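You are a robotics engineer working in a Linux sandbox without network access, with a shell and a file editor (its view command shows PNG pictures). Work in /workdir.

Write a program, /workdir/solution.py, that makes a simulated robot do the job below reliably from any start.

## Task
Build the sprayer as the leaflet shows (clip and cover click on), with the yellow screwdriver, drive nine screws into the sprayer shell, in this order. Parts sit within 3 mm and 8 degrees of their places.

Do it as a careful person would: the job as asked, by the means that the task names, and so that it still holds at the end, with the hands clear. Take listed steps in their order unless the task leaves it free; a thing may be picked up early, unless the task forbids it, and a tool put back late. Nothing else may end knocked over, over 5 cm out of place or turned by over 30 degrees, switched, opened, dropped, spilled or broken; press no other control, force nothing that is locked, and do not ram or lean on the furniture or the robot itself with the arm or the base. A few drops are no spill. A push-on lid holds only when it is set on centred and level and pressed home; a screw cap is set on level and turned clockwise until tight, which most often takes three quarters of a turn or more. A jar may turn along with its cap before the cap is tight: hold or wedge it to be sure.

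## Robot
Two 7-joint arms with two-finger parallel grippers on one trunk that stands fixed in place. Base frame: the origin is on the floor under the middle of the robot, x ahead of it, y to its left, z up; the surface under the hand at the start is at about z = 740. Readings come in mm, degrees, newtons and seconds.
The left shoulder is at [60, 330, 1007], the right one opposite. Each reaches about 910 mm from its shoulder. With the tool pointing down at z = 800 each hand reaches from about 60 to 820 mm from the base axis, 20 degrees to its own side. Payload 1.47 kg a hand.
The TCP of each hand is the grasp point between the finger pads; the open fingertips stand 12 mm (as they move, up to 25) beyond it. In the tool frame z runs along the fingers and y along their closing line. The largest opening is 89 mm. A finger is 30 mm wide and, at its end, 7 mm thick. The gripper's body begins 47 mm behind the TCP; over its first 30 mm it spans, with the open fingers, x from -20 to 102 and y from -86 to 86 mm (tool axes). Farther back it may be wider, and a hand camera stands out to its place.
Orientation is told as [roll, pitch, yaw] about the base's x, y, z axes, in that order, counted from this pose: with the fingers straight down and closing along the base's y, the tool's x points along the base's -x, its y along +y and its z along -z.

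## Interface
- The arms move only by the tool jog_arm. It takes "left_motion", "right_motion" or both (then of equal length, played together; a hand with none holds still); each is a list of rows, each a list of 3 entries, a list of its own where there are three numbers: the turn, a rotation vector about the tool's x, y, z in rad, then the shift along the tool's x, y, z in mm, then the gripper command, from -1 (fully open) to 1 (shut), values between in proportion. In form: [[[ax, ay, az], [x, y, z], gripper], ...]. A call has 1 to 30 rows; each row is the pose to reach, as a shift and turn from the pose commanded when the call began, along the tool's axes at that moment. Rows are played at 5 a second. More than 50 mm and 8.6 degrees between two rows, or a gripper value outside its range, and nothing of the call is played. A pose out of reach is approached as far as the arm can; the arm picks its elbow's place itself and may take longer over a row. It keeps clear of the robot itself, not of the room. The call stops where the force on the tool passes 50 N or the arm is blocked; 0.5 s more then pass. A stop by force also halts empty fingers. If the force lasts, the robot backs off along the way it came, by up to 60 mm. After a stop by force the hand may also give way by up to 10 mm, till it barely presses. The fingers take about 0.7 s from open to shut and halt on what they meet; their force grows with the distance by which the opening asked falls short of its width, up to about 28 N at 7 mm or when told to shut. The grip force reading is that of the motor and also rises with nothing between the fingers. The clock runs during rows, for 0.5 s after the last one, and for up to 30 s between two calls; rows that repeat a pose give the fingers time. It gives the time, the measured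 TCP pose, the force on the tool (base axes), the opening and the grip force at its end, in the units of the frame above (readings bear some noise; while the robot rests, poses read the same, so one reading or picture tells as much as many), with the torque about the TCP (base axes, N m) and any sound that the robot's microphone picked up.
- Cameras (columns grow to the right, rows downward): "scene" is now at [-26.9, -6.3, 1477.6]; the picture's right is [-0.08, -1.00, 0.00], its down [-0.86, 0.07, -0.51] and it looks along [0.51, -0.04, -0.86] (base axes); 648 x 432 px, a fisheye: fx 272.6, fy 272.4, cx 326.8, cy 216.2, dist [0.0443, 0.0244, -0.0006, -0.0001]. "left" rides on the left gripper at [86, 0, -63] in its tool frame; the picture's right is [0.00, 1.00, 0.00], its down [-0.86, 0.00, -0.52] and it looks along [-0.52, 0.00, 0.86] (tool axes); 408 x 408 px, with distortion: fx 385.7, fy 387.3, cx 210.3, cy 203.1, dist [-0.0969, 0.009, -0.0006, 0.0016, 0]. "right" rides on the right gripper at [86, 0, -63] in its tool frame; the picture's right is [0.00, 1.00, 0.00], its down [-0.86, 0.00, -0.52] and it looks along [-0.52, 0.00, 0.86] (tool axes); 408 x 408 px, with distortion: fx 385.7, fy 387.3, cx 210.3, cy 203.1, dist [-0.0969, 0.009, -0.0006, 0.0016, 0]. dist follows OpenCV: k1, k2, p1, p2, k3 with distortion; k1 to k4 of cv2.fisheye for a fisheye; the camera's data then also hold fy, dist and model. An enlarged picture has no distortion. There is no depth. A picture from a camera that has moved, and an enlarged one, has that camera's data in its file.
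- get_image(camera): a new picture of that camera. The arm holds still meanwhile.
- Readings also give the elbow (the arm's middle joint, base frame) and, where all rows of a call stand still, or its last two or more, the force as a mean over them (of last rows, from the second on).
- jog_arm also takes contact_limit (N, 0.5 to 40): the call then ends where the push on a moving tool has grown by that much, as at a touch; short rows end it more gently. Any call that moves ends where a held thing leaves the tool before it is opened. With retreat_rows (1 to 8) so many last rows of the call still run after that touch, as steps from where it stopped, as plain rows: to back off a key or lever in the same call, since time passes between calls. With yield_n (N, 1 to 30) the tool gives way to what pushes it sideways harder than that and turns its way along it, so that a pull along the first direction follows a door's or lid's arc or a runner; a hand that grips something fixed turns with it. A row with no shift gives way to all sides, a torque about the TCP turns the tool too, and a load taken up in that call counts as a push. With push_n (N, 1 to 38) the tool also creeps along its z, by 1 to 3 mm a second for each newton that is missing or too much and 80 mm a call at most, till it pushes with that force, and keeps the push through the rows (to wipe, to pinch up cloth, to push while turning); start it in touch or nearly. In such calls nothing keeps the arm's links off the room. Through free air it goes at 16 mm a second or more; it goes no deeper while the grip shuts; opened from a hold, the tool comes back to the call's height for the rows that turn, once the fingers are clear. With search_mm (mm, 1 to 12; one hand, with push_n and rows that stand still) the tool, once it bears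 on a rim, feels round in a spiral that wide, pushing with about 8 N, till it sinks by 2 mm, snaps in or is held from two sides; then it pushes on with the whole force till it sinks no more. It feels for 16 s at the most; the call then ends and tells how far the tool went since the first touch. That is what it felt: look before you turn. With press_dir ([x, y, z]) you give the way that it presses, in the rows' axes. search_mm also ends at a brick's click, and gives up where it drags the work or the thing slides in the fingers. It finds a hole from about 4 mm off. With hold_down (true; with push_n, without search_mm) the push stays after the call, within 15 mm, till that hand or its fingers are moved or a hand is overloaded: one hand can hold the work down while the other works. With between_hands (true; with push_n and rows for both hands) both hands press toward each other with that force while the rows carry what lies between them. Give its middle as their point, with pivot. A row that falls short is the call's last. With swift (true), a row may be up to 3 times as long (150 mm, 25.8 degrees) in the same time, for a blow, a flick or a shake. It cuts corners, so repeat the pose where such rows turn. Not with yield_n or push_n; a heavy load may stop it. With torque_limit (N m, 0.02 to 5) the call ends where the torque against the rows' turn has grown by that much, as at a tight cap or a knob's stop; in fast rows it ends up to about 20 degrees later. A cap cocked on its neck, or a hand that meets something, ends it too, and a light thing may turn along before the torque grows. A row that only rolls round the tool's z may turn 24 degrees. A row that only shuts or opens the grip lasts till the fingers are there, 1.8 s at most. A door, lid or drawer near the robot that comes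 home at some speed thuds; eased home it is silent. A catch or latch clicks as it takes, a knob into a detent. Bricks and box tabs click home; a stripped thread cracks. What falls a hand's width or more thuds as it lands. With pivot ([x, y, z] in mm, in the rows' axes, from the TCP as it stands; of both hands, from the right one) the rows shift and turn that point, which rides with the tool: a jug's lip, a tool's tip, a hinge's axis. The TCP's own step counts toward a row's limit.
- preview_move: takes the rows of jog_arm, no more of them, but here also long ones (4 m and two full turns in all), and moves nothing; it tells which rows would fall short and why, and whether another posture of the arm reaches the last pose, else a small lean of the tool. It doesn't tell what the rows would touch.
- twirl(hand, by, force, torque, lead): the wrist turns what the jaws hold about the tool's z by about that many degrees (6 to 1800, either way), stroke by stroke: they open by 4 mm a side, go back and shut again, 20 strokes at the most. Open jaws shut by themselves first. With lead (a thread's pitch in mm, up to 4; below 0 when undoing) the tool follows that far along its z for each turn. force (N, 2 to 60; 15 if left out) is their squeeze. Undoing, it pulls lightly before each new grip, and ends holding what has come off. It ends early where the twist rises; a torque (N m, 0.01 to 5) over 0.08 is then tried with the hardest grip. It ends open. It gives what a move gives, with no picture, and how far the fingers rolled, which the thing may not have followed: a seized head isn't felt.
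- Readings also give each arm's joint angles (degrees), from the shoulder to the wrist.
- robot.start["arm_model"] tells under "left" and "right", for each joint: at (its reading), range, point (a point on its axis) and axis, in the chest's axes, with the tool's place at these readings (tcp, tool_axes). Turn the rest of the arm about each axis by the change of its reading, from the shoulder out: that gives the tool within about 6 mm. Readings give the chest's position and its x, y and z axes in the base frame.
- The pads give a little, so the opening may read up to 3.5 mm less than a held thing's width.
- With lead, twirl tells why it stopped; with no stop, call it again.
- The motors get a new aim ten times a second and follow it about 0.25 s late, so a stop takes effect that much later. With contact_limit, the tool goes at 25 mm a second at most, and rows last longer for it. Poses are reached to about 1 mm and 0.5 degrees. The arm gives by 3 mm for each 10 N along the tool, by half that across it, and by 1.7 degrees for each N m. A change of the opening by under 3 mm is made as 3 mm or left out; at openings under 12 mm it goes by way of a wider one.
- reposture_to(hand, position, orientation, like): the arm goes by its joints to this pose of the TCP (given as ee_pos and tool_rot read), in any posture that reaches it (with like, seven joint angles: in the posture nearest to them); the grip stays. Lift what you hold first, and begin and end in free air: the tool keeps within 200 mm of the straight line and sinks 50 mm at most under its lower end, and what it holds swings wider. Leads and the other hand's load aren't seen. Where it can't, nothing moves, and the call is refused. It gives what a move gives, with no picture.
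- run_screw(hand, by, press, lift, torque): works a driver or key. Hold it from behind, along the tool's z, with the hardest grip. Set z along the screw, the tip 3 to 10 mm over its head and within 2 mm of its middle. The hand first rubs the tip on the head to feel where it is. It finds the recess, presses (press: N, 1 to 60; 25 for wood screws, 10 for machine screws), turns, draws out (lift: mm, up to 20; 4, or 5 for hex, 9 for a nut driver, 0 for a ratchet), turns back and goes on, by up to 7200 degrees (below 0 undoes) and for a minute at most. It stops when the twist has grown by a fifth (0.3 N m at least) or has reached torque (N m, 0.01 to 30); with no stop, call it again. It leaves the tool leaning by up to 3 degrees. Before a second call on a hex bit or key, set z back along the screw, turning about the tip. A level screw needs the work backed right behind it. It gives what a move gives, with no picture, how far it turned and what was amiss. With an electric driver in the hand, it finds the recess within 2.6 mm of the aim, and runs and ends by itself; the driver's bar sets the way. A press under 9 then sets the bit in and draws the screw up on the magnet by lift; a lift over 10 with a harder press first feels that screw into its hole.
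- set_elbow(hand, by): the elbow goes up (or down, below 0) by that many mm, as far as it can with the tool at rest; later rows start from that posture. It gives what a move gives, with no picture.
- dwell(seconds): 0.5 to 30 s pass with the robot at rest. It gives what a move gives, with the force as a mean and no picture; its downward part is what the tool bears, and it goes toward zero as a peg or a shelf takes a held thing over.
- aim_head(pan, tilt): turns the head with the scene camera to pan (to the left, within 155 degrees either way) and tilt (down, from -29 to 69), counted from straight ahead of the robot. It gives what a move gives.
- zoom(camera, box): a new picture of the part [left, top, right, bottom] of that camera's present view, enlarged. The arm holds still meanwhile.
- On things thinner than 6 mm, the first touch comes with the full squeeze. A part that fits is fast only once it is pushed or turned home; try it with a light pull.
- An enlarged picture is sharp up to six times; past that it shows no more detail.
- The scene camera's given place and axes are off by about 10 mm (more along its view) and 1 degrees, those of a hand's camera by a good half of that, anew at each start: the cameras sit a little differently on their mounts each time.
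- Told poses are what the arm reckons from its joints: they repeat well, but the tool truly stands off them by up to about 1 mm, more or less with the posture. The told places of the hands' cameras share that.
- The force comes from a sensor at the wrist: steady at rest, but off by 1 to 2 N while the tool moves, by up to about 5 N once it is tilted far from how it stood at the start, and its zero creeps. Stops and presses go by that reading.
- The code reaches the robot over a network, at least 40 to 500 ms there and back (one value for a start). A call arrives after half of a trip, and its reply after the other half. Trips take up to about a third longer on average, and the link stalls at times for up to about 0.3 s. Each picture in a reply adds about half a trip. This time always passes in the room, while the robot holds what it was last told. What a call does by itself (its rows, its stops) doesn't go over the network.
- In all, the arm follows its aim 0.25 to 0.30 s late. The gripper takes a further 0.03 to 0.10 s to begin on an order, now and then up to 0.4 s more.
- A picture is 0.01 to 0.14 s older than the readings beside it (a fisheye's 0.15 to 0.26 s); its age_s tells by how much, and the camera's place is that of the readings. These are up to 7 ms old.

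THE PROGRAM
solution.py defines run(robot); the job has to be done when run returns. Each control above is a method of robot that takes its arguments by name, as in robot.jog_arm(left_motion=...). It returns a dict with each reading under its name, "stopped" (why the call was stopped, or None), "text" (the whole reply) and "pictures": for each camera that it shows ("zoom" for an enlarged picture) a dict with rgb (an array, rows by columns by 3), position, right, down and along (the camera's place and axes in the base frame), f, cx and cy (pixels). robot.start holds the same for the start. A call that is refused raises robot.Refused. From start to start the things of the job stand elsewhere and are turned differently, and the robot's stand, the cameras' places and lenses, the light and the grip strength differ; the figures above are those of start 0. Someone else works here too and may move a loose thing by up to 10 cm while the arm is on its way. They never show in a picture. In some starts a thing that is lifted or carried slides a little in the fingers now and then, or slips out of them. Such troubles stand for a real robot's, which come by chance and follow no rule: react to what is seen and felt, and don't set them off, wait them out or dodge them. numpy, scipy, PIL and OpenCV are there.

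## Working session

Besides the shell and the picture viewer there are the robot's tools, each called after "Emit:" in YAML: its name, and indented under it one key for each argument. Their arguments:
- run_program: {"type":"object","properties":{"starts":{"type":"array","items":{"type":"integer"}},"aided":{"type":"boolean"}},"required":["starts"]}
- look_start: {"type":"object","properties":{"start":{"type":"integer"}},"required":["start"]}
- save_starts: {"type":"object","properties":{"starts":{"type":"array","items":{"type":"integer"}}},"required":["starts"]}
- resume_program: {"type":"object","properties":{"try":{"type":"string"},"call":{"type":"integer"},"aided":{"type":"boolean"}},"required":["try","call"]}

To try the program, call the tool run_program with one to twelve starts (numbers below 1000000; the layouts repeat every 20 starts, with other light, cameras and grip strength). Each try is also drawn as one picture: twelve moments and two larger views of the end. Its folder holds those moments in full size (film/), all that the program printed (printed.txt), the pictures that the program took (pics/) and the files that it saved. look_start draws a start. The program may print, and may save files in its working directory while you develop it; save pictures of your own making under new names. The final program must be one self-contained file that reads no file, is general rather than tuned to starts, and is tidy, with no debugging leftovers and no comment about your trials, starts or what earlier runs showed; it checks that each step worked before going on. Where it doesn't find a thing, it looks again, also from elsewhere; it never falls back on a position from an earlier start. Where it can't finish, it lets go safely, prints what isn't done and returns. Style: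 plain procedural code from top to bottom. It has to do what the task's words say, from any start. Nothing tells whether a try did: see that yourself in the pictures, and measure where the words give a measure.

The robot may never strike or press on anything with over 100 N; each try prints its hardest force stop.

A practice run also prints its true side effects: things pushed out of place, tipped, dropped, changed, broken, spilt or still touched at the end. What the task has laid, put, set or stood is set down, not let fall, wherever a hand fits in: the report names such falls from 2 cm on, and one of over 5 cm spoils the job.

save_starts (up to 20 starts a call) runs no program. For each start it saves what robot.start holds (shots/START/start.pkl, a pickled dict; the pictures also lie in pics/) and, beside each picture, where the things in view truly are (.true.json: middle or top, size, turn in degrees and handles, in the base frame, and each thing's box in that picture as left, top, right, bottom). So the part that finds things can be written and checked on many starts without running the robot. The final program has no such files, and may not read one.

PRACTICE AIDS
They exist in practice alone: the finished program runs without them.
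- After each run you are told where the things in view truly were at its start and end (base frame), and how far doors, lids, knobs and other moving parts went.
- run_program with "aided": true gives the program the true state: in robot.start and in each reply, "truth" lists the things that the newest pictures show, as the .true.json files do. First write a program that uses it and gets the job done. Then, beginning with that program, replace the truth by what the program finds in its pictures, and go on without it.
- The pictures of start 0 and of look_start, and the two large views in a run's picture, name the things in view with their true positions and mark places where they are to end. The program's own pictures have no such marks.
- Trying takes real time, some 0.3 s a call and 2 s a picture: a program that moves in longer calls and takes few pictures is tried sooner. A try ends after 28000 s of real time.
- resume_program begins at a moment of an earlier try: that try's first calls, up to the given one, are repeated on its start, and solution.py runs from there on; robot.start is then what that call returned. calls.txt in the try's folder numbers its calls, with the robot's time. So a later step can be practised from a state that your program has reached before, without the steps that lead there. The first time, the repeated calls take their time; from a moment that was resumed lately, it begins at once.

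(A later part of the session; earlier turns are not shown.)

View /tmp/m.png

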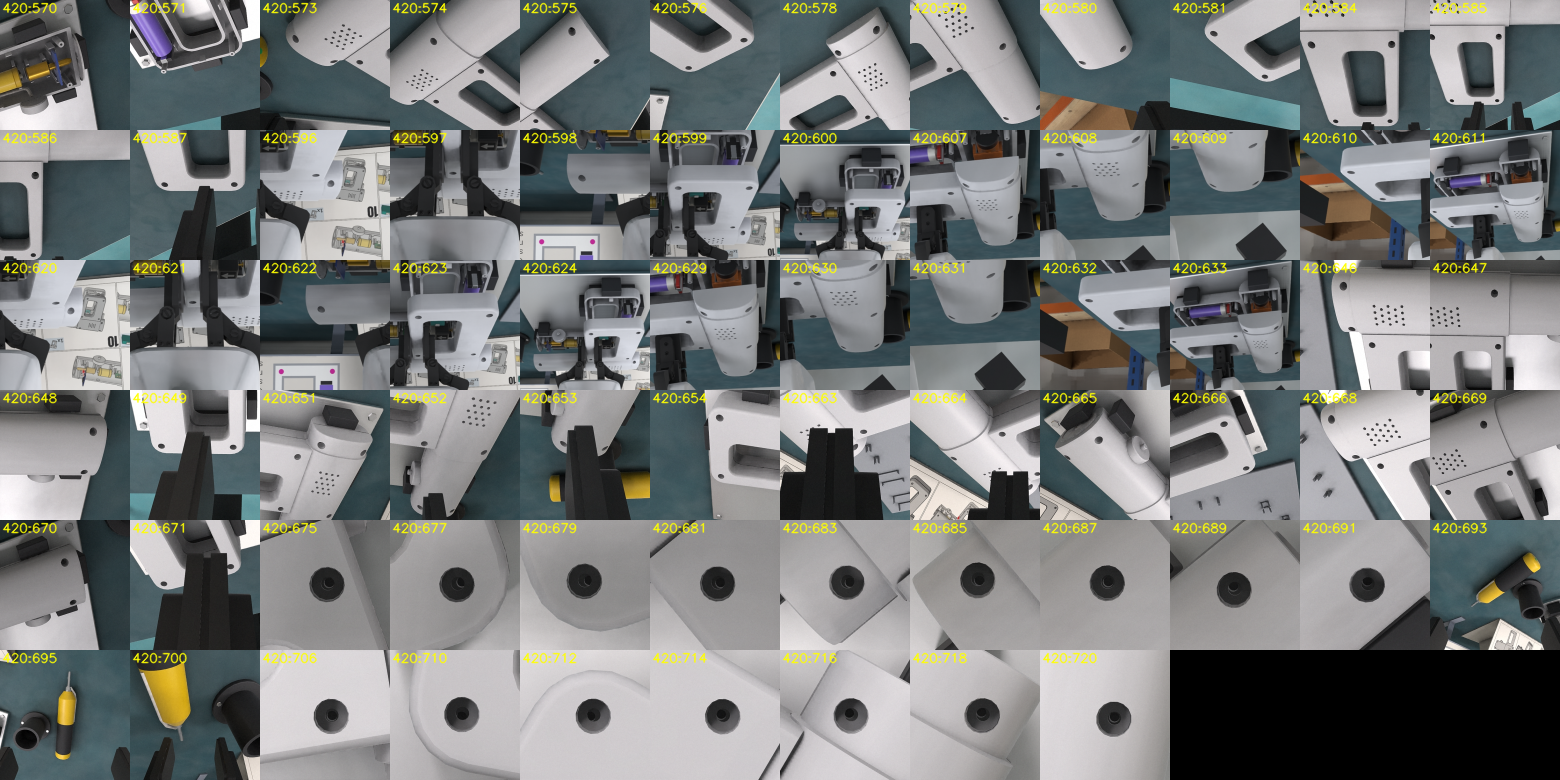

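```bash
cd /workdir && cat > /tmp/s2.py <<'E'
import sys,glob,cv2,numpy as np,json
size=int(sys.argv[1]); ims=[]
for a in sys.argv[2:]:
    d,ks=a.split(':')
    for k in ks.split(','):
        p=glob.glob(f'/workdir/runs/{d}/pics/{int(k):03d}_*.png')[0]
        im=cv2.imread(p); im=cv2.resize(im,(size,size),interpolation=cv2.INTER_AREA)
        cv2.putText(im,d[-3:]+':'+k,(2,14),0,0.5,(0,255,255),1,cv2.LINE_AA); ims.append(im)
cols=1500//size
while len(ims)%cols and len(ims)>cols: ims.append(ims[0]*0)
cv2.imwrite('/tmp/m.png',np.vstack([np.hstack(ims[k:k+cols]) for k in range(0,len(ims),cols)]))
E
ls runs/057_start420/pics | grep png | awk -F_ '$1>690 && $1<775 {printf "%s ", $1}'; python /tmp/s2.py 250 057_start420:693,695,700,726,728,730,732,734,736,739 ; sed -n '/^def pick/,/^def /p;/^def sightings/,/^def /p' src/*.py
```

```text
691 693 695 700 706 710 712 714 716 718 720 722 724 726 728 731 733 735 737 739 743 753 754 759 760 763 769 def sightings(name):
    """Looks for a thing where it is believed to be, then wherever it may have got to. Yields its pose whenever it shows closely."""
    things = state["things"]
    if name in things and inspect(name):
        yield things[name]
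    if name in state["cradled"]:
        before = things.get(name)
        take_stock()
        if name in things and (before is None or gap(before, things[name])[0] > 5) and inspect(name):
            yield things[name]
        state["cradled"].discard(name)
    if name in things:
        state["lost"][name] = things.pop(name)[:3, 3]
    for pose in guesses(name, state["lost"].get(name)):
        things[name] = pose
        if inspect(name):
            yield things[name]
        del things[name]
    raise Missing(f"the {name} was not found where it can be grasped")


def refit_shell():
def pick(name, carry):
    hand, hold, pose = carry["hand"], carry["hold"], state["things"][name]
    park(other(hand))
    set_opening(hand, opened(carry["width"], 3.5))
    travel(hand, raised(pose @ hold, 90 if name in MARKS else 40))
    merit, seen = settle(name, pose, close_views(hand, name, pose), (0.01, 0.01, 1, 2, 2, 0.01))
    seen = shift(seen[:3, 3] - pose[:3, 3]) @ pose
    say("  hover", merit, seen[:3, 3] - pose[:3, 3], gap(seen, pose)[1])
    if merit < 0.35 or gap(seen, pose)[0] > 2.5:
        raise Trouble(f"the {name} has moved")
    home_in(hand, raised(seen @ hold, 20))
    extra = 4 * (name in SLABS and carry["width"] > 5)
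    high = lower(hand, raised(seen @ hold, -extra), 5) - extra
    if high > 1.7:
        state["blocked"].append(seen @ hold)
    if high > (1.7 if name in state["cradled"] else 4):
        raise Trouble(f"the fingers met something beside the {name}")
    width = set_opening(hand, 0)
    say("  width", width, carry["width"], reading(hand, "grip_force"), reading(hand, "wrist_force"))
    if not carry["width"] - min(2.5, 0.6 * carry["width"]) < width < carry["width"] + 1.5:
        raise Trouble(f"the fingers missed the {name}")
    state[hand]["load"] = {"name": name, "hold": held_as(hand, name, seen), "width": carry["width"], "from": seen,
                           "sag": carry.get("sag", 0)}
    state[hand]["load"]["sure"] = name not in HANDLES and glance(hand) < 1.8 and high < 1.7
    del state["things"][name]
    state["cradled"].discard(name)
    state["heard"] = ""
    lift(hand, 25)


def release(hand):Traceback (most recent call last):
  File "/tmp/s2.py", line 6, in <module>
    p=glob.glob(f'/workdir/runs/{d}/pics/{int(k):03d}_*.png')[0]
      ~~~~~~~~~~~~~~~~~~~~~~~~~~~~~~~~~~~~~~~~~~~~~~~~~~~~~~~^^^
IndexError: list index out of range
```

View /tmp/m.png

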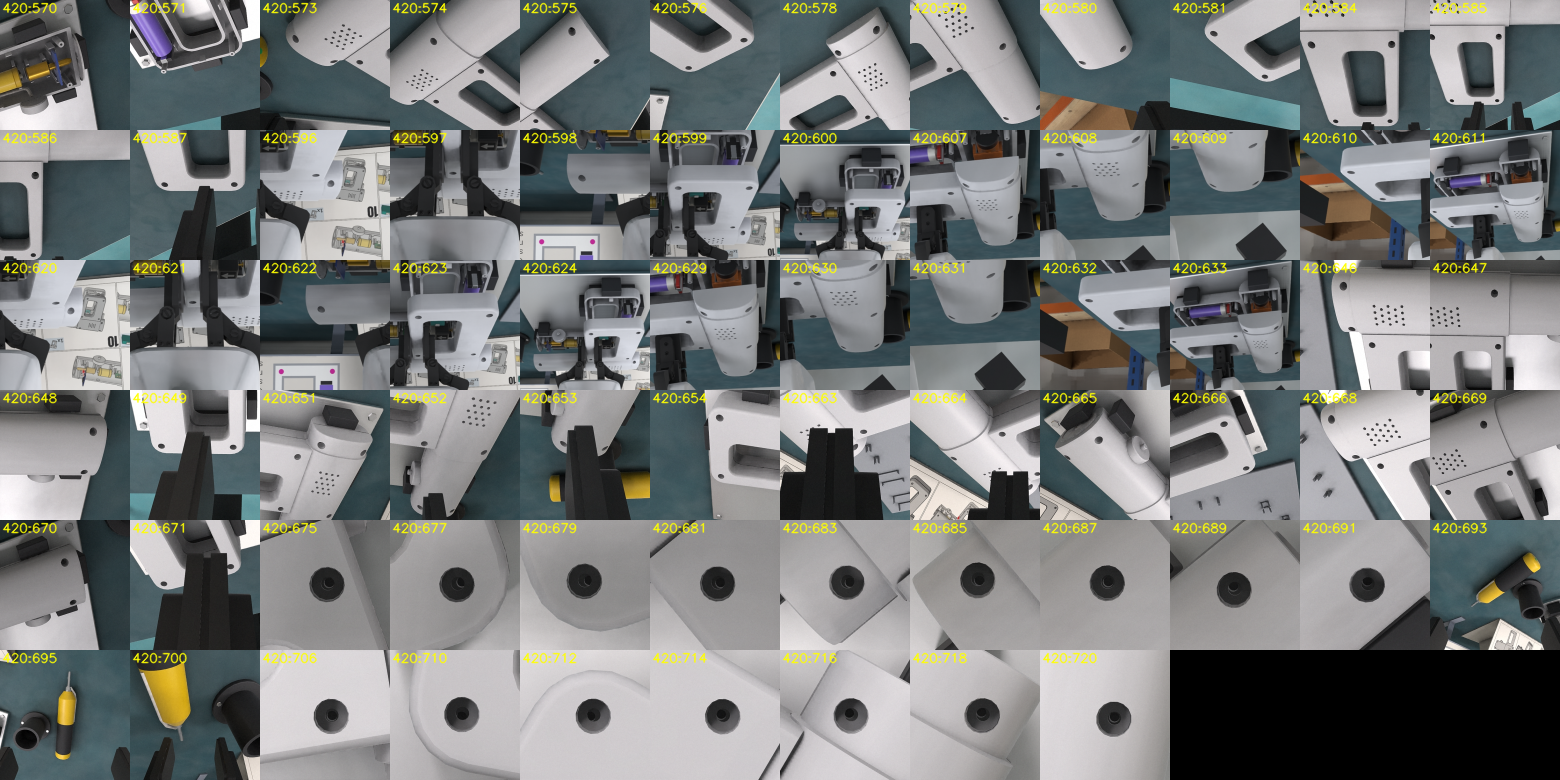

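```bash
cd /workdir && python /tmp/s2.py 250 057_start420:693,695,700,726,728,731,733,735,737,739,743,753 && python - <<'E'
import cv2,glob,numpy as np
f=sorted(glob.glob('/workdir/runs/057_start420/film/*.png'))
print([x.split('/')[-1] for x in f])
ims=[]
for p in [f[0],f[7],f[8],f[9],f[10],f[11]]:
    im=cv2.imread(p); h,w=im.shape[:2]
    ims.append(cv2.resize(im[int(h*.12):int(h*.68),int(w*.3):int(w*.9)],(500,311),interpolation=cv2.INTER_AREA))
m=cv2.imread('/tmp/m.png')
cv2.imwrite('/tmp/m.png',np.vstack([m,np.hstack(ims[:3]),np.hstack(ims[3:])]))
E
```

```text
['00_0s.png', '01_30s.png', '02_84s.png', '03_139s.png', '04_225s.png', '05_317s.png', '06_489s.png', '07_678s.png', '08_842s.png', '09_986s.png', '10_1230s.png', '11_1432s.png']
```

View /tmp/m.png

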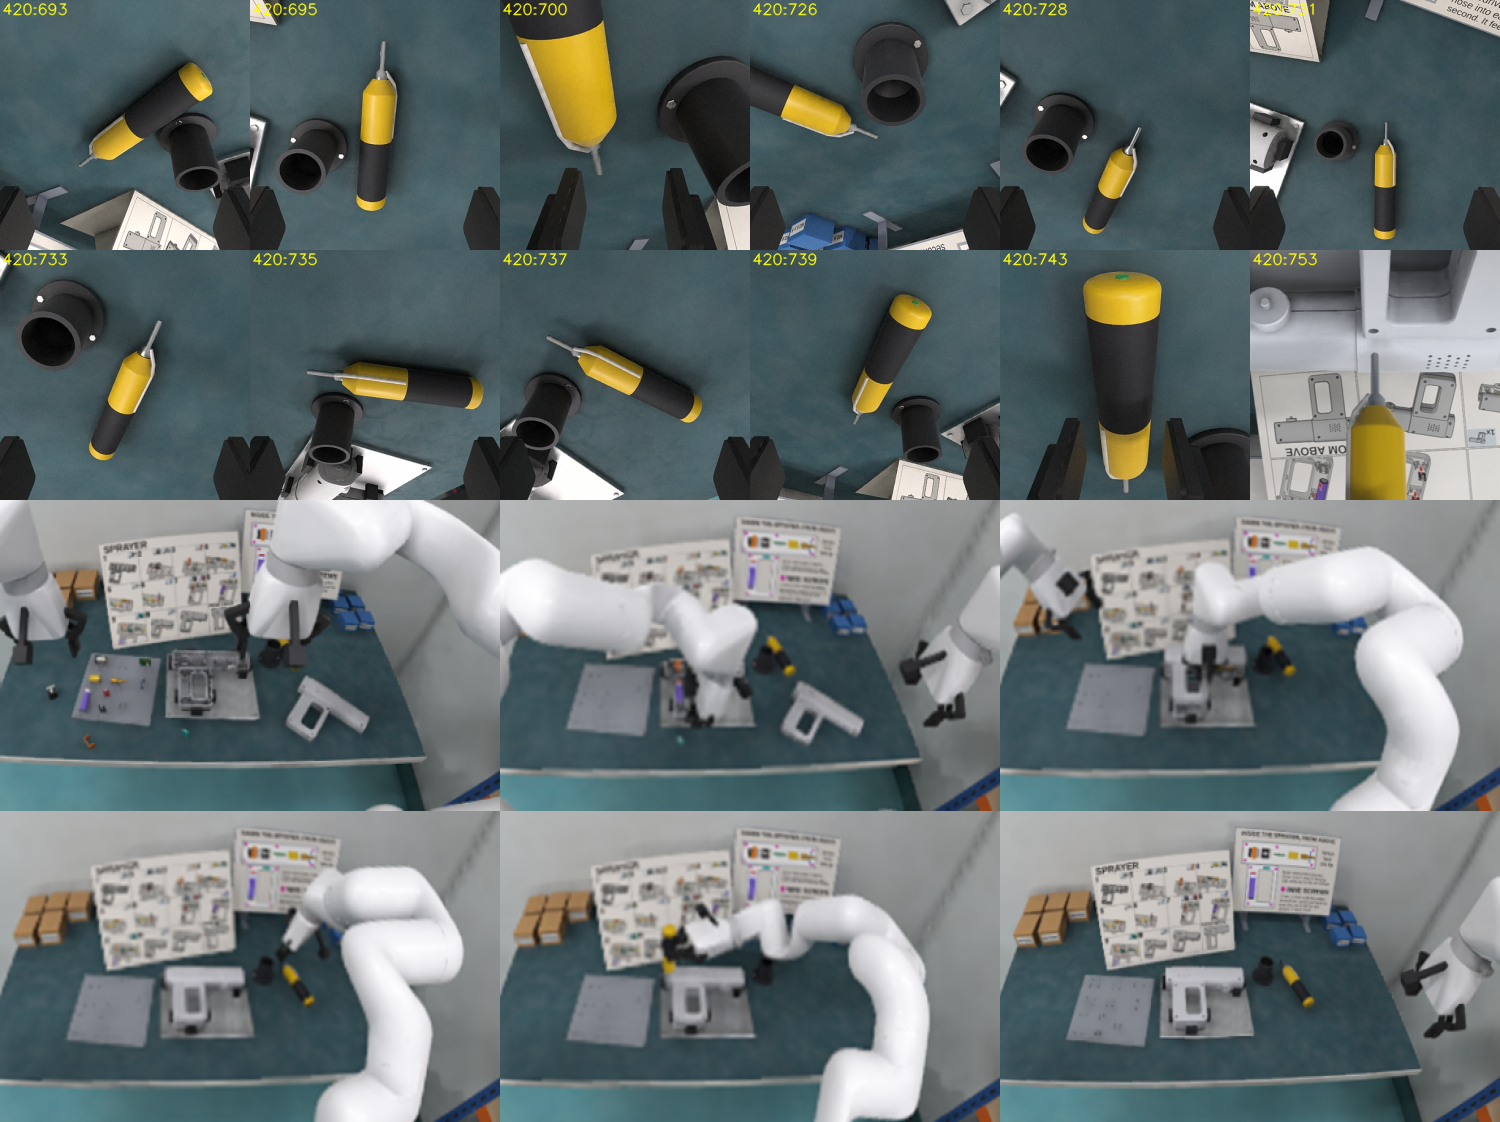

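```bash
cd /workdir && cat src/45_search.py src/50_bench.py
```

```text
# ---------------------------------------------------------------- searching pictures

BLANK = (255, 0, 255)


def cut_out(view, point, field, density):
    """A part of a view about a point, some field mm wide, at so many pixels per mm."""
    factor, size = density / scale_at(view, point), int(field * density)
    offset = size / 2 - project(view, point) * factor
    smooth = cv2.GaussianBlur(view["rgb"], (0, 0), max(0.3, 0.4 / factor))
    rgb = cv2.warpAffine(smooth, np.column_stack([np.eye(2) * factor, offset]), (size, size), borderValue=BLANK)
    return dict(view, rgb=rgb, f=view["f"] * factor, middle=view["middle"] * factor + offset)


def paint(bodies, view, low, high):
    """The colours that the bodies would show in a box of a view."""
    columns, rows = np.meshgrid(np.arange(low[0], high[0]), np.arange(low[1], high[1]))
    flat = (np.column_stack([columns.ravel(), rows.ravel()]) - view["middle"]) / view["f"]
    rays = np.column_stack([flat, np.ones(len(flat))]) @ view["pose"][:3, :3].T
    return cast(bodies, view["pose"][:3, 3], rays)[1].reshape(columns.shape)


def colour_maps(pieces, view):
    """For each colour of a model, how much the pixels have it, and how rare it is in the view."""
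    maps = {colour: likeness(view["rgb"], colour) for colour in {piece["colour"] for piece in pieces}}
    return {colour: (like, 1 - 0.7 * like.mean()) for colour, like in maps.items()}


def colour_match(pieces, pose, view, maps, slide, others=()):
    """How well a model's colours match a view, at best 1, when it is slid by up to so many pixels; and that slide."""
    pixels = project(view, apply(pose, corners_of(pieces)))
    size = np.array(view["rgb"].shape[1::-1])
    low = np.clip(pixels.min(0).astype(int) - 3, slide, size - slide)
    high = np.clip(pixels.max(0).astype(int) + 5, slide, size - slide)
    if (high - low).min() < 3:
        return -1.0, np.zeros(2)
    painted = paint([(pieces, pose), *others], view, low, high)
    score, most = 0.0, 1e-6
    for colour, (like, rare) in maps.items():
        inside = (painted == colour).astype(np.float32)
        around = cv2.dilate(inside, np.ones((5, 5))) * (painted == "")
        window = like[low[1] - slide:high[1] + slide, low[0] - slide:high[0] + slide]
        mask = inside - around * rare ** 2
        score = score + cv2.matchTemplate(window, mask.astype(np.float32), cv2.TM_CCORR) - inside.sum() * (1 - rare)
        score = score - (inside.sum() - cv2.matchTemplate(window, inside, cv2.TM_CCORR)) * 0.5
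        most += inside.sum() * rare
    row, column = np.unravel_index(score.argmax(), score.shape)
    return score.max() / most, np.array([column, row]) - slide


def span(name):
    return np.ptp(corners_of(SHAPES[name]), axis=0).max()


def resting(name, lie, point, level):
    """The pose of a thing that lies in the given way on a level."""
    return shift(np.array([point[0], point[1], level - (corners_of(SHAPES[name]) @ lie[2, :3]).min()]) - lie[:3, 3]) @ lie


def search(name, view, point, reach, poses, others=()):
    """Slides each pose over a view by up to reach mm from the point. Returns (match, pose) pairs."""
    density = np.clip(36 / span(name), 0.35, 1.3)
    small = cut_out(view, point, 2 * reach + 1.6 * span(name) + 12, density)
    maps, found = colour_maps(SHAPES[name], small), []
    for pose in poses:
        pose = shift(on_level(small, project(small, point), pose[2, 3]) - pose[:3, 3]) @ pose
        match, slide = colour_match(SHAPES[name], pose, small, maps, int(reach * density), others)
        found.append((match, shift(on_level(small, project(small, pose[:3, 3]) + slide, pose[2, 3]) - pose[:3, 3]) @ pose))
    return found


def ranked(pairs):
    return sorted(pairs, key=lambda pair: -pair[0])


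def search_in_depth(name, views, point, reach, poses):
    """As search, but in two views: each pose is put where the two lines of sight to it come nearest."""
    eyes, found = np.array([view["pose"][:3, 3] for view in views]), []
    for pairs in zip(*(search(name, view, point, reach, poses) for view in views)):
        rays = np.array([pose[:3, 3] for _, pose in pairs]) - eyes
        ends = eyes + rays * np.linalg.lstsq(rays.T * [1, -1], eyes[1] - eyes[0], rcond=None)[0][:, None]
        match = np.mean([match for match, _ in pairs]) - 0.02 * np.linalg.norm(ends[0] - ends[1])
        found.append((match, shift(ends.mean(0) - pairs[0][1][:3, 3]) @ pairs[0][1]))
    return ranked(found)


def distinct(name, pairs, count):
    """The first few of some (match, pose) pairs that are turned well apart."""
    chosen = []
    for match, pose in pairs:
        if len(chosen) < count and all(gap(unrolled(name, pose), kept)[1] > 25 for _, kept in chosen):
            chosen.append((match, unrolled(name, pose)))
    return chosen


def judge(name, pose, views, others=()):
    """How well the colours of a thing at a pose match the views."""
    matches = []
    for view in views:
        small = cut_out(view, pose[:3, 3], 1.8 * span(name) + 20, min(np.clip(70 / span(name), 0.6, 2.5), scale_at(view, pose[:3, 3])))
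        matches.append(colour_match(SHAPES[name], pose, small, colour_maps(SHAPES[name], small), 0, list(others) + fingers_in(view))[0])
    return np.mean(matches)


def covered(view, bodies):
    """The pixels of a view that lie on or close to one of the (pieces, pose) bodies."""
    mask = np.zeros(view["rgb"].shape[:2], np.uint8)
    for corners in [apply(pose, piece["corners"]) for pieces, pose in bodies for piece in pieces]:
        if in_sight(view, corners).any():
            fill(mask, np.clip(project(view, corners), -3000, 3000)[:, ::-1], 1)
    return cv2.dilate(mask, np.ones((7, 7)))


def accounted_for(view, colour):
    """The pixels of a view where a known thing or a finger has the colour."""
    bodies = [(SHAPES[name], pose) for name, pose in state["things"].items()] + fingers_in(view)
    return covered(view, [([piece for piece in pieces if piece["colour"] == colour], pose) for pieces, pose in bodies])


def changes_in(views):
    """The pictures of a survey with everything blanked out that is as it was in the first survey, or is a known loose thing."""
    loose = [(SHAPES[name], pose) for name, pose in state["things"].items() if name not in ("shell", "nest", "board")]
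    blanked = []
    for view, first in zip(views, state["first survey"]):
        now, before = (np.log(cv2.GaussianBlur(each["rgb"].astype(np.float32), (0, 0), 1.2) + 25) for each in (view, first))
        change = np.abs(now - before - np.median(now - before, axis=(0, 1))).max(2)
        fresh = cv2.dilate(((change > 0.3) & (covered(view, loose) == 0)).astype(np.uint8), np.ones((7, 7)))
        blanked.append(dict(view, rgb=np.where(fresh[..., None], view["rgb"], np.uint8(BLANK))))
    return blanked


def colour_spots(name, views):
    """The places on the bench where the colours of a thing gather unaccounted for, strongest first, each with a view of it."""
    spots = []
    colours = {piece["colour"] for piece in SHAPES[name]}
    colours = colours - {"brass"} if name in ("motor", "head", "black", "holder") else colours - {"light", "black"}
    for view in views:
        size = np.array(view["rgb"].shape[1::-1])
        width = span(name) * scale_at(view, on_level(view, size / 2, TABLE)) / 4
        strength = np.inf
        for colour in {"green"} if name == "green" else colours:
            like = likeness(view["rgb"], colour) * (1 if colour in GREYS else 1 - accounted_for(view, colour))
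            like = cv2.resize(like, None, fx=0.25, fy=0.25, interpolation=cv2.INTER_AREA)
            if colour not in GREYS:
                like -= cv2.morphologyEx(like, cv2.MORPH_OPEN, np.ones((int(1.1 * width),) * 2), borderType=cv2.BORDER_REPLICATE)
            strength = np.minimum(strength, cv2.GaussianBlur(like, (0, 0), width / 4) * (4 if colour in GREYS else 1))
        for row, column in zip(*np.nonzero((strength == cv2.dilate(strength, np.ones((7, 7)))) & (strength > 0.03))):
            pixel = 4 * np.array([column, row]) + 1.5
            inset = ramp(min(*pixel, *(size - pixel)), 0, 4 * width)
            spots.append((strength[row, column] * inset, on_level(view, pixel, TABLE + 12), view))
    chosen = []
    for _, point, view in ranked(spots):
        if all(np.linalg.norm(point - kept) > 0.5 * span(name) for kept, _ in chosen):
            chosen.append((point, view))
    return chosen


# ---------------------------------------------------------------- what stands on the bench

MAP_CORNER, MAP_CELL = np.array([150.0, -800.0]), 2.0


def fill(grid, cells, value):
    cv2.fillConvexPoly(grid, cv2.convexHull(np.round(cells[:, ::-1] * 8).astype(np.int32)), float(value), cv2.LINE_8, 3)


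def map_cells():
    return np.stack(np.meshgrid(*map(np.arange, state["tall"].shape), indexing="ij"), -1) * MAP_CELL + MAP_CORNER


def colour_chart(views, colour, height):
    """For each cell of the map, how much what shows there at a height looks like a colour."""
    points, charts = np.dstack([map_cells(), np.full(state["tall"].shape, height)]), []
    for view in views:
        pixels, smooth = project(view, points).astype(np.float32), cv2.GaussianBlur(view["rgb"], (0, 0), 1.5)
        charts.append(cv2.remap(likeness(smooth, colour), pixels[..., 0], pixels[..., 1], cv2.INTER_LINEAR))
    return np.max(charts, axis=0).astype(np.float32)


def stencil(pieces, yaw):
    """A filter that takes the mean of a chart over the footprint of some pieces, turned by a yaw."""
    mask = np.zeros((241, 241), np.float32)
    for piece in pieces:
        fill(mask, apply(turn(Z, yaw), piece["corners"])[:, :2] / MAP_CELL + 120, 1)
    return mask / mask.sum()


def peak(chart, height, yaw):
    """The highest score of a chart, and the pose that it stands for."""
    return chart.max(), shift(*MAP_CORNER + MAP_CELL * np.array(np.unravel_index(chart.argmax(), chart.shape)), height) @ turn(Z, yaw)


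def find_nest(views):
    """The pose of the nest, by its black stops on a light plate: exactly that of the shell where that lies in it."""
    black, light, shell = colour_chart(views, "black", TABLE + 22), colour_chart(views, "light", TABLE + 6), state["things"]["shell"]
    found = []
    for yaw in heading(shell[:3, 0]) + np.arange(0, 360, 3):
        plate, stops = stencil(SHAPES["nest"][:1], yaw), stencil(STOPS, yaw)
        found.append(peak(cv2.filter2D(black, -1, stops - plate) * cv2.filter2D(light, -1, plate), TABLE + SHELL_MIDDLE, yaw))
    score, pose = ranked(found)[0]
    say("found nest", score, pose[:3, 3], heading(pose[:3, 0]), np.array(gap(pose, shell)), "next", max(s for s, p in found if gap(p, pose)[1] > 10))
    close = gap(pose, shell)[0] < 20 and gap(pose, shell)[1] < 2
    return levelled(shell) if close or score < 0.55 and max(gap(shell, levelled(shell))) < 0.01 else pose


def leaflet_heights(paper):
    """How high the leaflet stands over each cell of the map. It is a tent, and its foot shows as the straight front edge of the paper."""
    width, depth, height = LEAFLET
    foot, about = ([block("light", (-margin, 24), (-width / 2 - margin, width / 2 + margin), (0, 1))] for margin in (0, 24))
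    score, pose = ranked([peak(cv2.filter2D(paper, -1, stencil(foot, yaw) - stencil(about, yaw), borderType=cv2.BORDER_CONSTANT), 0, yaw)
                          for yaw in np.arange(-30, 30.1, 0.5)])[0]
    say("found leaflet", score, apply(pose, [depth / 2, 0, 0]), heading(pose[:3, 0]) - 90)
    behind, aside = np.moveaxis((map_cells() - pose[:2, 3]) @ pose[:2, :2], -1, 0)
    return np.clip(8 + behind * 2 * height / depth, 0, height + 8) * (np.abs(aside) < width / 2 + 6) * (score > 0.25)


def map_bench(views):
    """Marks the bare bench, and takes whatever else is large and not yet known for something tall.

    Paper counts as the sloping leaflet, and the back of the bench, where signs stand, is out of bounds.
    """
    shape, cells, nest = state["tall"].shape, map_cells(), state["things"]["nest"]
    bare, paper = ((colour_chart(views, colour, TABLE) > 0.5).astype(np.uint8) for colour in ("table", "light"))
    bare = cv2.morphologyEx(bare, cv2.MORPH_OPEN, np.ones((3, 3)))
    known = np.zeros(shape, np.uint8)
    for name, pose in state["things"].items():
        for piece in SHAPES[name]:
            shadow = on_level(views[0], project(views[0], apply(pose, piece["corners"])), TABLE)
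            fill(known, (shadow[:, :2] - MAP_CORNER) / MAP_CELL, 1)
    known = cv2.dilate(known, np.ones((7, 7)))
    unknown = cv2.morphologyEx(1 - (bare | known), cv2.MORPH_OPEN, np.ones((25, 25)))
    unknown[np.cumsum(cv2.erode(bare, np.ones((9, 9))) * (cells[..., 0] > nest[0, 3] - 100), 0) == 0] = 0
    foot = np.where(cv2.blur(paper * unknown * 1.0, (41, 41)) > 0.6 * cv2.blur(unknown * 1.0, (41, 41)), 8, 70)
    tall = unknown * np.minimum(foot + 2.8 * MAP_CELL * cv2.distanceTransform(unknown, cv2.DIST_L2, 5), 280)
    back = cells[..., 0] > min(nest[0, 3] + 350, cells[-3, 0, 0])
    tall = np.maximum(tall, leaflet_heights((unknown * (foot < 70) * ~back).astype(np.float32)))
    state["tall"] = (TABLE + np.where(back, 350, tall)).astype(np.float32)
    sides = [state["things"][name][1, 3] for name in {"nest", "board"} & set(state["things"])]
    band = (cells[..., 1] > min(sides) - 400) & (cells[..., 1] < max(sides) + 150)
    patches = cv2.connectedComponents(bare * band, connectivity=4)[1]
    beside = patches[(cv2.dilate(known, np.ones((5, 5))) > 0) & (patches > 0)]
    if not len(beside):
        raise Trouble("the bench was not made out")
    state["bare"] = patches == np.bincount(beside).argmax()


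def heights(centre, reach, cell, without=()):
    """A map about a point of how high things stand: the grid, its corner and its cell."""
    count, corner = int(2 * reach / cell), centre[:2] - reach
    grid = np.full((count, count), TABLE, np.float32)
    tops = [apply(pose, piece["corners"]) for name, pose in state["things"].items() if name not in without
            for piece in SHAPES[name]]
    for corners in sorted(tops, key=lambda corners: corners[:, 2].max()):
        fill(grid, (corners[:, :2] - corner) / cell, corners[:, 2].max())
    into = np.column_stack([np.eye(2) * MAP_CELL / cell, ((MAP_CORNER - corner) / cell)[::-1]])
    return np.maximum(grid, cv2.warpAffine(state["tall"], into, (count, count), borderMode=cv2.BORDER_REPLICATE)), corner, cell


def widened(chart, by):
    size = 2 * int(round(by / chart[2])) + 1
    return cv2.dilate(chart[0], cv2.getStructuringElement(cv2.MORPH_ELLIPSE, (size, size))), *chart[1:]


def height_at(chart, points):
    grid, corner, cell = chart
    index = np.clip((points[..., :2] - corner) / cell + 0.5, 0, len(grid) - 1).astype(int)
    return grid[index[..., 0], index[..., 1]]


def clearance(chart, poses, points):
    """For each pose, how far above the map the lowest of the points that ride with it stays."""
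    out = []
    for first in range(0, len(poses), 500):
        some = poses[first:first + 500].astype(np.float32)
        placed = points.astype(np.float32) @ some[:, :3, :3].transpose(0, 2, 1) + some[:, None, :3, 3]
        out.append((placed[..., 2] - height_at(chart, placed)).min(1))
    return np.concatenate(out + [[]])


def skin(xs, ys, zs, step):
    """Points on the faces of a box."""
    grid = np.stack(np.meshgrid(*(np.linspace(a, b, int(np.ceil(abs(b - a) / step)) + 1) for a, b in (xs, ys, zs))), -1)
    inner = np.zeros(grid.shape[:3], bool)
    inner[1:-1, 1:-1, 1:-1] = True
    return grid[~inner]


def finger_points(width, opening):
    """Points about the room that the fingers sweep between two openings, counted from the middle of their tips."""
    rim = [(x, 0) for x in np.linspace(0, 11.5, 6)] + [(13.3, -0.5), (14.5, -1.7)] + [(15, -z) for z in np.arange(3.5, 36, 2.6)]
    step = [(x, -11) for x in (0, 2.7, 5.4, 8)] + [(8, -z) for z in np.arange(14, 36, 3)]
    outer = opening / 2 + 7
    half = [(x, y, z) for x, z in rim for y in np.linspace(width / 2 + 1, outer, 6)]
    half += [(x, outer + y, z) for x, z in step for y in (2.2, 4.4, 6.5)]
    return np.vstack([np.array(half) * [a, b, 1] for a in (-1, 1) for b in (-1, 1)])


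def body_points(opening):
    """Points on the gripper behind its fingers, on its camera and on the wrist, in the tool's frame."""
    knuckle, link = opening / 2 + 18, min(opening / 2 + 50, 86)
    return np.vstack([skin(*box, 11) for box in (
        ((-15, 15), (-knuckle, knuckle), (-16, -36)), ((-8, 8), (-link, link), (-36, -50)), ((-22, 34), (-54, 54), (-44, -82)),
        ((-58, 39), (-54, 54), (-82, -185)), ((76, 113), (-14, 14), (-65, -100)), ((-58, 58), (-58, 58), (-185, -300)))])


def headroom(poses, points, without=(), margin=7):
    """For each pose, how far the points that ride with it stay above everything that is within a margin of them."""
    poses = np.array(poses).reshape(-1, 4, 4)
    low, high = poses[:, :2, 3].min(0), poses[:, :2, 3].max(0)
    return clearance(widened(heights((low + high) / 2, (high - low).max() / 2 + 330, 3, without), margin), poses, points)


def room_for(hand, poses, margin=7):
    """The headroom of a hand as it is now, with its fingers and its load."""
    opening = float(reading(hand, "gripper_width"))
    points = [body_points(opening), finger_points(opening, opening)[::9] + [0, 0, 25]]
    if state[hand]["load"]:
        corners = corners_of(SHAPES[state[hand]["load"]["name"]])
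        points.append(apply(inverse(state[hand]["load"]["hold"]), skin(*zip(corners.min(0), corners.max(0)), 10)))
    return headroom(poses, np.vstack(points), (), margin) - (state[hand]["load"] or {}).get("sag", 0)


def neighbours(name, pose):
    """The pieces of other things that may hide a thing at a pose, as bodies for casting rays."""
    bodies = []
    for thing, where in state["things"].items():
        middle, reach = apply(inverse(where), pose[:3, 3]), span(name) / 2 + 20
        pieces = [piece for piece in SHAPES[thing] if thing != name and (
            np.abs(np.clip(middle, piece["corners"].min(0), piece["corners"].max(0)) - middle)[:2] < reach).all()]
        bodies += [(pieces, where)] if pieces else []
    return bodies


def support_level(point):
    """The height of what a thing at this point would lie on."""
    levels = [TABLE]
    for name in {"board", "nest"} & set(state["things"]):
        pose, corners = state["things"][name], SHAPES[name][0]["corners"]
        local = apply(inverse(pose), point)[:2]
        if (local > corners.min(0)[:2]).all() and (local < corners.max(0)[:2]).all():
            levels.append(apply(pose, corners)[:, 2].max())
    return max(levels)


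def unrolled(name, pose):
    """The same pose of a round thing, turned about its own axis so that its z is up as far as can be."""
    if name not in ROLL_AXES or abs(pose[2, :3] @ ROLL_AXES[name]) > 0.9:
        return pose
    axis = ROLL_AXES[name]
    up = pose[2, :3] - axis * (pose[2, :3] @ axis)
    return pose @ turn(axis, np.degrees(np.arctan2(np.cross(Z, up) @ axis, up[2])))


def merit_of(name, pose, views, freedom, reaches):
    """Fits a thing to the views from a pose. Returns the merit, 2 at the very best, and the fitted pose."""
    others = neighbours(name, pose)
    pose, share = refine(SHAPES[name], pose, views, np.array(freedom, float), others, reaches)
    lowest = min(apply(pose, corners_of(SHAPES[name])), key=lambda corner: corner[2])
    sunk = min(support_level(pose[:3, 3]), support_level(lowest)) - lowest[2]
    return share + judge(name, pose, views, others) - 0.1 * max(0, sunk - 1.5), unrolled(name, pose)


def best_fit(name, views, point, reach, lies, level=None):
    """The merit and the pose of a thing that lies near a point in one of the given ways."""
    level = support_level(point) if level is None else level
    tries = []
    for lie in lies:
        poses = [resting(name, turn(Z, yaw) @ lie, point, level) for yaw in range(0, 360, 18)]
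        found = ranked(search(name, views[0], point, reach, poses, neighbours(name, poses[0]) if name not in HANDLES else ()))
        tries += [found[0]] + [pair for pair in found if gap(pair[1], found[0][1])[1] > 50][:1]
    freedom, reaches = ((3, 3, 15, 6, 6, 1.5), 1.3 * WIDE) if views[0]["camera"] == "scene" else ((8, 8, 15, 6, 6, 4), WIDE)
    return ranked([merit_of(name, pose, views, freedom, reaches) for _, pose in ranked(tries)[:8]])[0]


def tumbled_fit(name, views, point, reach):
    """The merit and the pose of a thing that may lie anyhow near a point."""
    turns = [turn(vector) for vector in Rotation.random(700, 0).as_rotvec()]
    found = distinct(name, search_in_depth(name, views, point, reach, [shift(point) @ pose for pose in turns]), 14)
    fits = []
    for _, pose in found:
        close = [pose] + [pose @ turn(0.13 * rotation_vector(step)) for step in turns[:40]]
        pose = search_in_depth(name, views, pose[:3, 3], 0.2 * span(name), close)[0][1]
        fits.append(merit_of(name, pose, views, (15, 15, 15, 6, 6, 6), WIDE))
    return ranked(fits + [merit_of(name, pose, views, (8, 8, 8, 4, 4, 4), WIDE[1:]) for _, pose in ranked(fits)[:3]])[0]


def places_of(name, views, near=None, level=None):
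    """Yields poses at which a thing seems to lie in the pictures from the head, the likely ones first."""
    if name in MARKS:
        yield from places_by_marks(name, views, 5)
        return
    chart = heights(np.array([600, 0]), 800, 3, [thing for thing in state["things"] if thing not in FIXTURES or thing == name])
    spots = [(point, view) for point, view in colour_spots(name, views) if height_at(chart, point) < TABLE + 25][:30]
    if near is not None:
        spots.sort(key=lambda spot: np.linalg.norm(spot[0] - near) > 130)
    doubtful = []
    for point, view in spots[:16]:
        merit, pose = best_fit(name, [view], point, max(18, 0.4 * span(name)), LIES[name][:1] if level else LIES[name], level)
        if height_at(widened(chart, 5), pose[:3, 3]) < TABLE + 22:
            say("found", name, merit, pose[:3, 3])
            if merit > (1.25 if name == "holder" else 1.45):
                yield pose
            elif merit > 0.8:
                doubtful.append((merit, pose))
    yield from [pose for _, pose in ranked(doubtful)[:3]]


def place_board(board, views):
    """Fits the parts board, with the parts that are still on it, to the pictures from the head."""
    kit = SHAPES["board"][:1] + [solid(piece["colour"], piece["corners"] + CRADLES[name])
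                                 for name in state["cradled"] for piece in SHAPES[name]]
    board = shift(board[0, 3], board[1, 3], TABLE + 6) @ turn(Z, heading(board[:3, 0]))
    board, _ = refine(kit, board, views, [0.01, 0.01, 5, 9, 9, 0.01], reaches=(10, 7, 4, 3, 2, 1.4))
    state["things"].update({name: board @ shift(CRADLES[name]) for name in state["cradled"]}, board=board)


def note_place(name, views, level=None):
    near = state["things"].pop(name)[:3, 3] if name in state["things"] else None
    pose = next(places_of(name, views, near, level), None)
    if pose is not None:
        state["things"][name] = pose


def take_stock():
    """Finds everything that the job still needs, and maps the rest of the bench."""
    views = survey()
    if "nest" not in state["things"]:
        state["first survey"] = views
        state["things"]["nest"] = find_nest(views)
    for name in ("cover", "driver", "holder"):
        if name not in state["done"]:
            note_place(name, views)
    if "cell" in state["cradled"]:
        note_place("cell", views, TABLE + 8)
        if "cell" in state["things"]:
            place_board(state["things"]["cell"] @ inverse(shift(CRADLES["cell"])), views)
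    map_bench(views)
    for name in ("clip", "switch", "head"):
        if name not in state["done"]:
            note_place(name, views)
```

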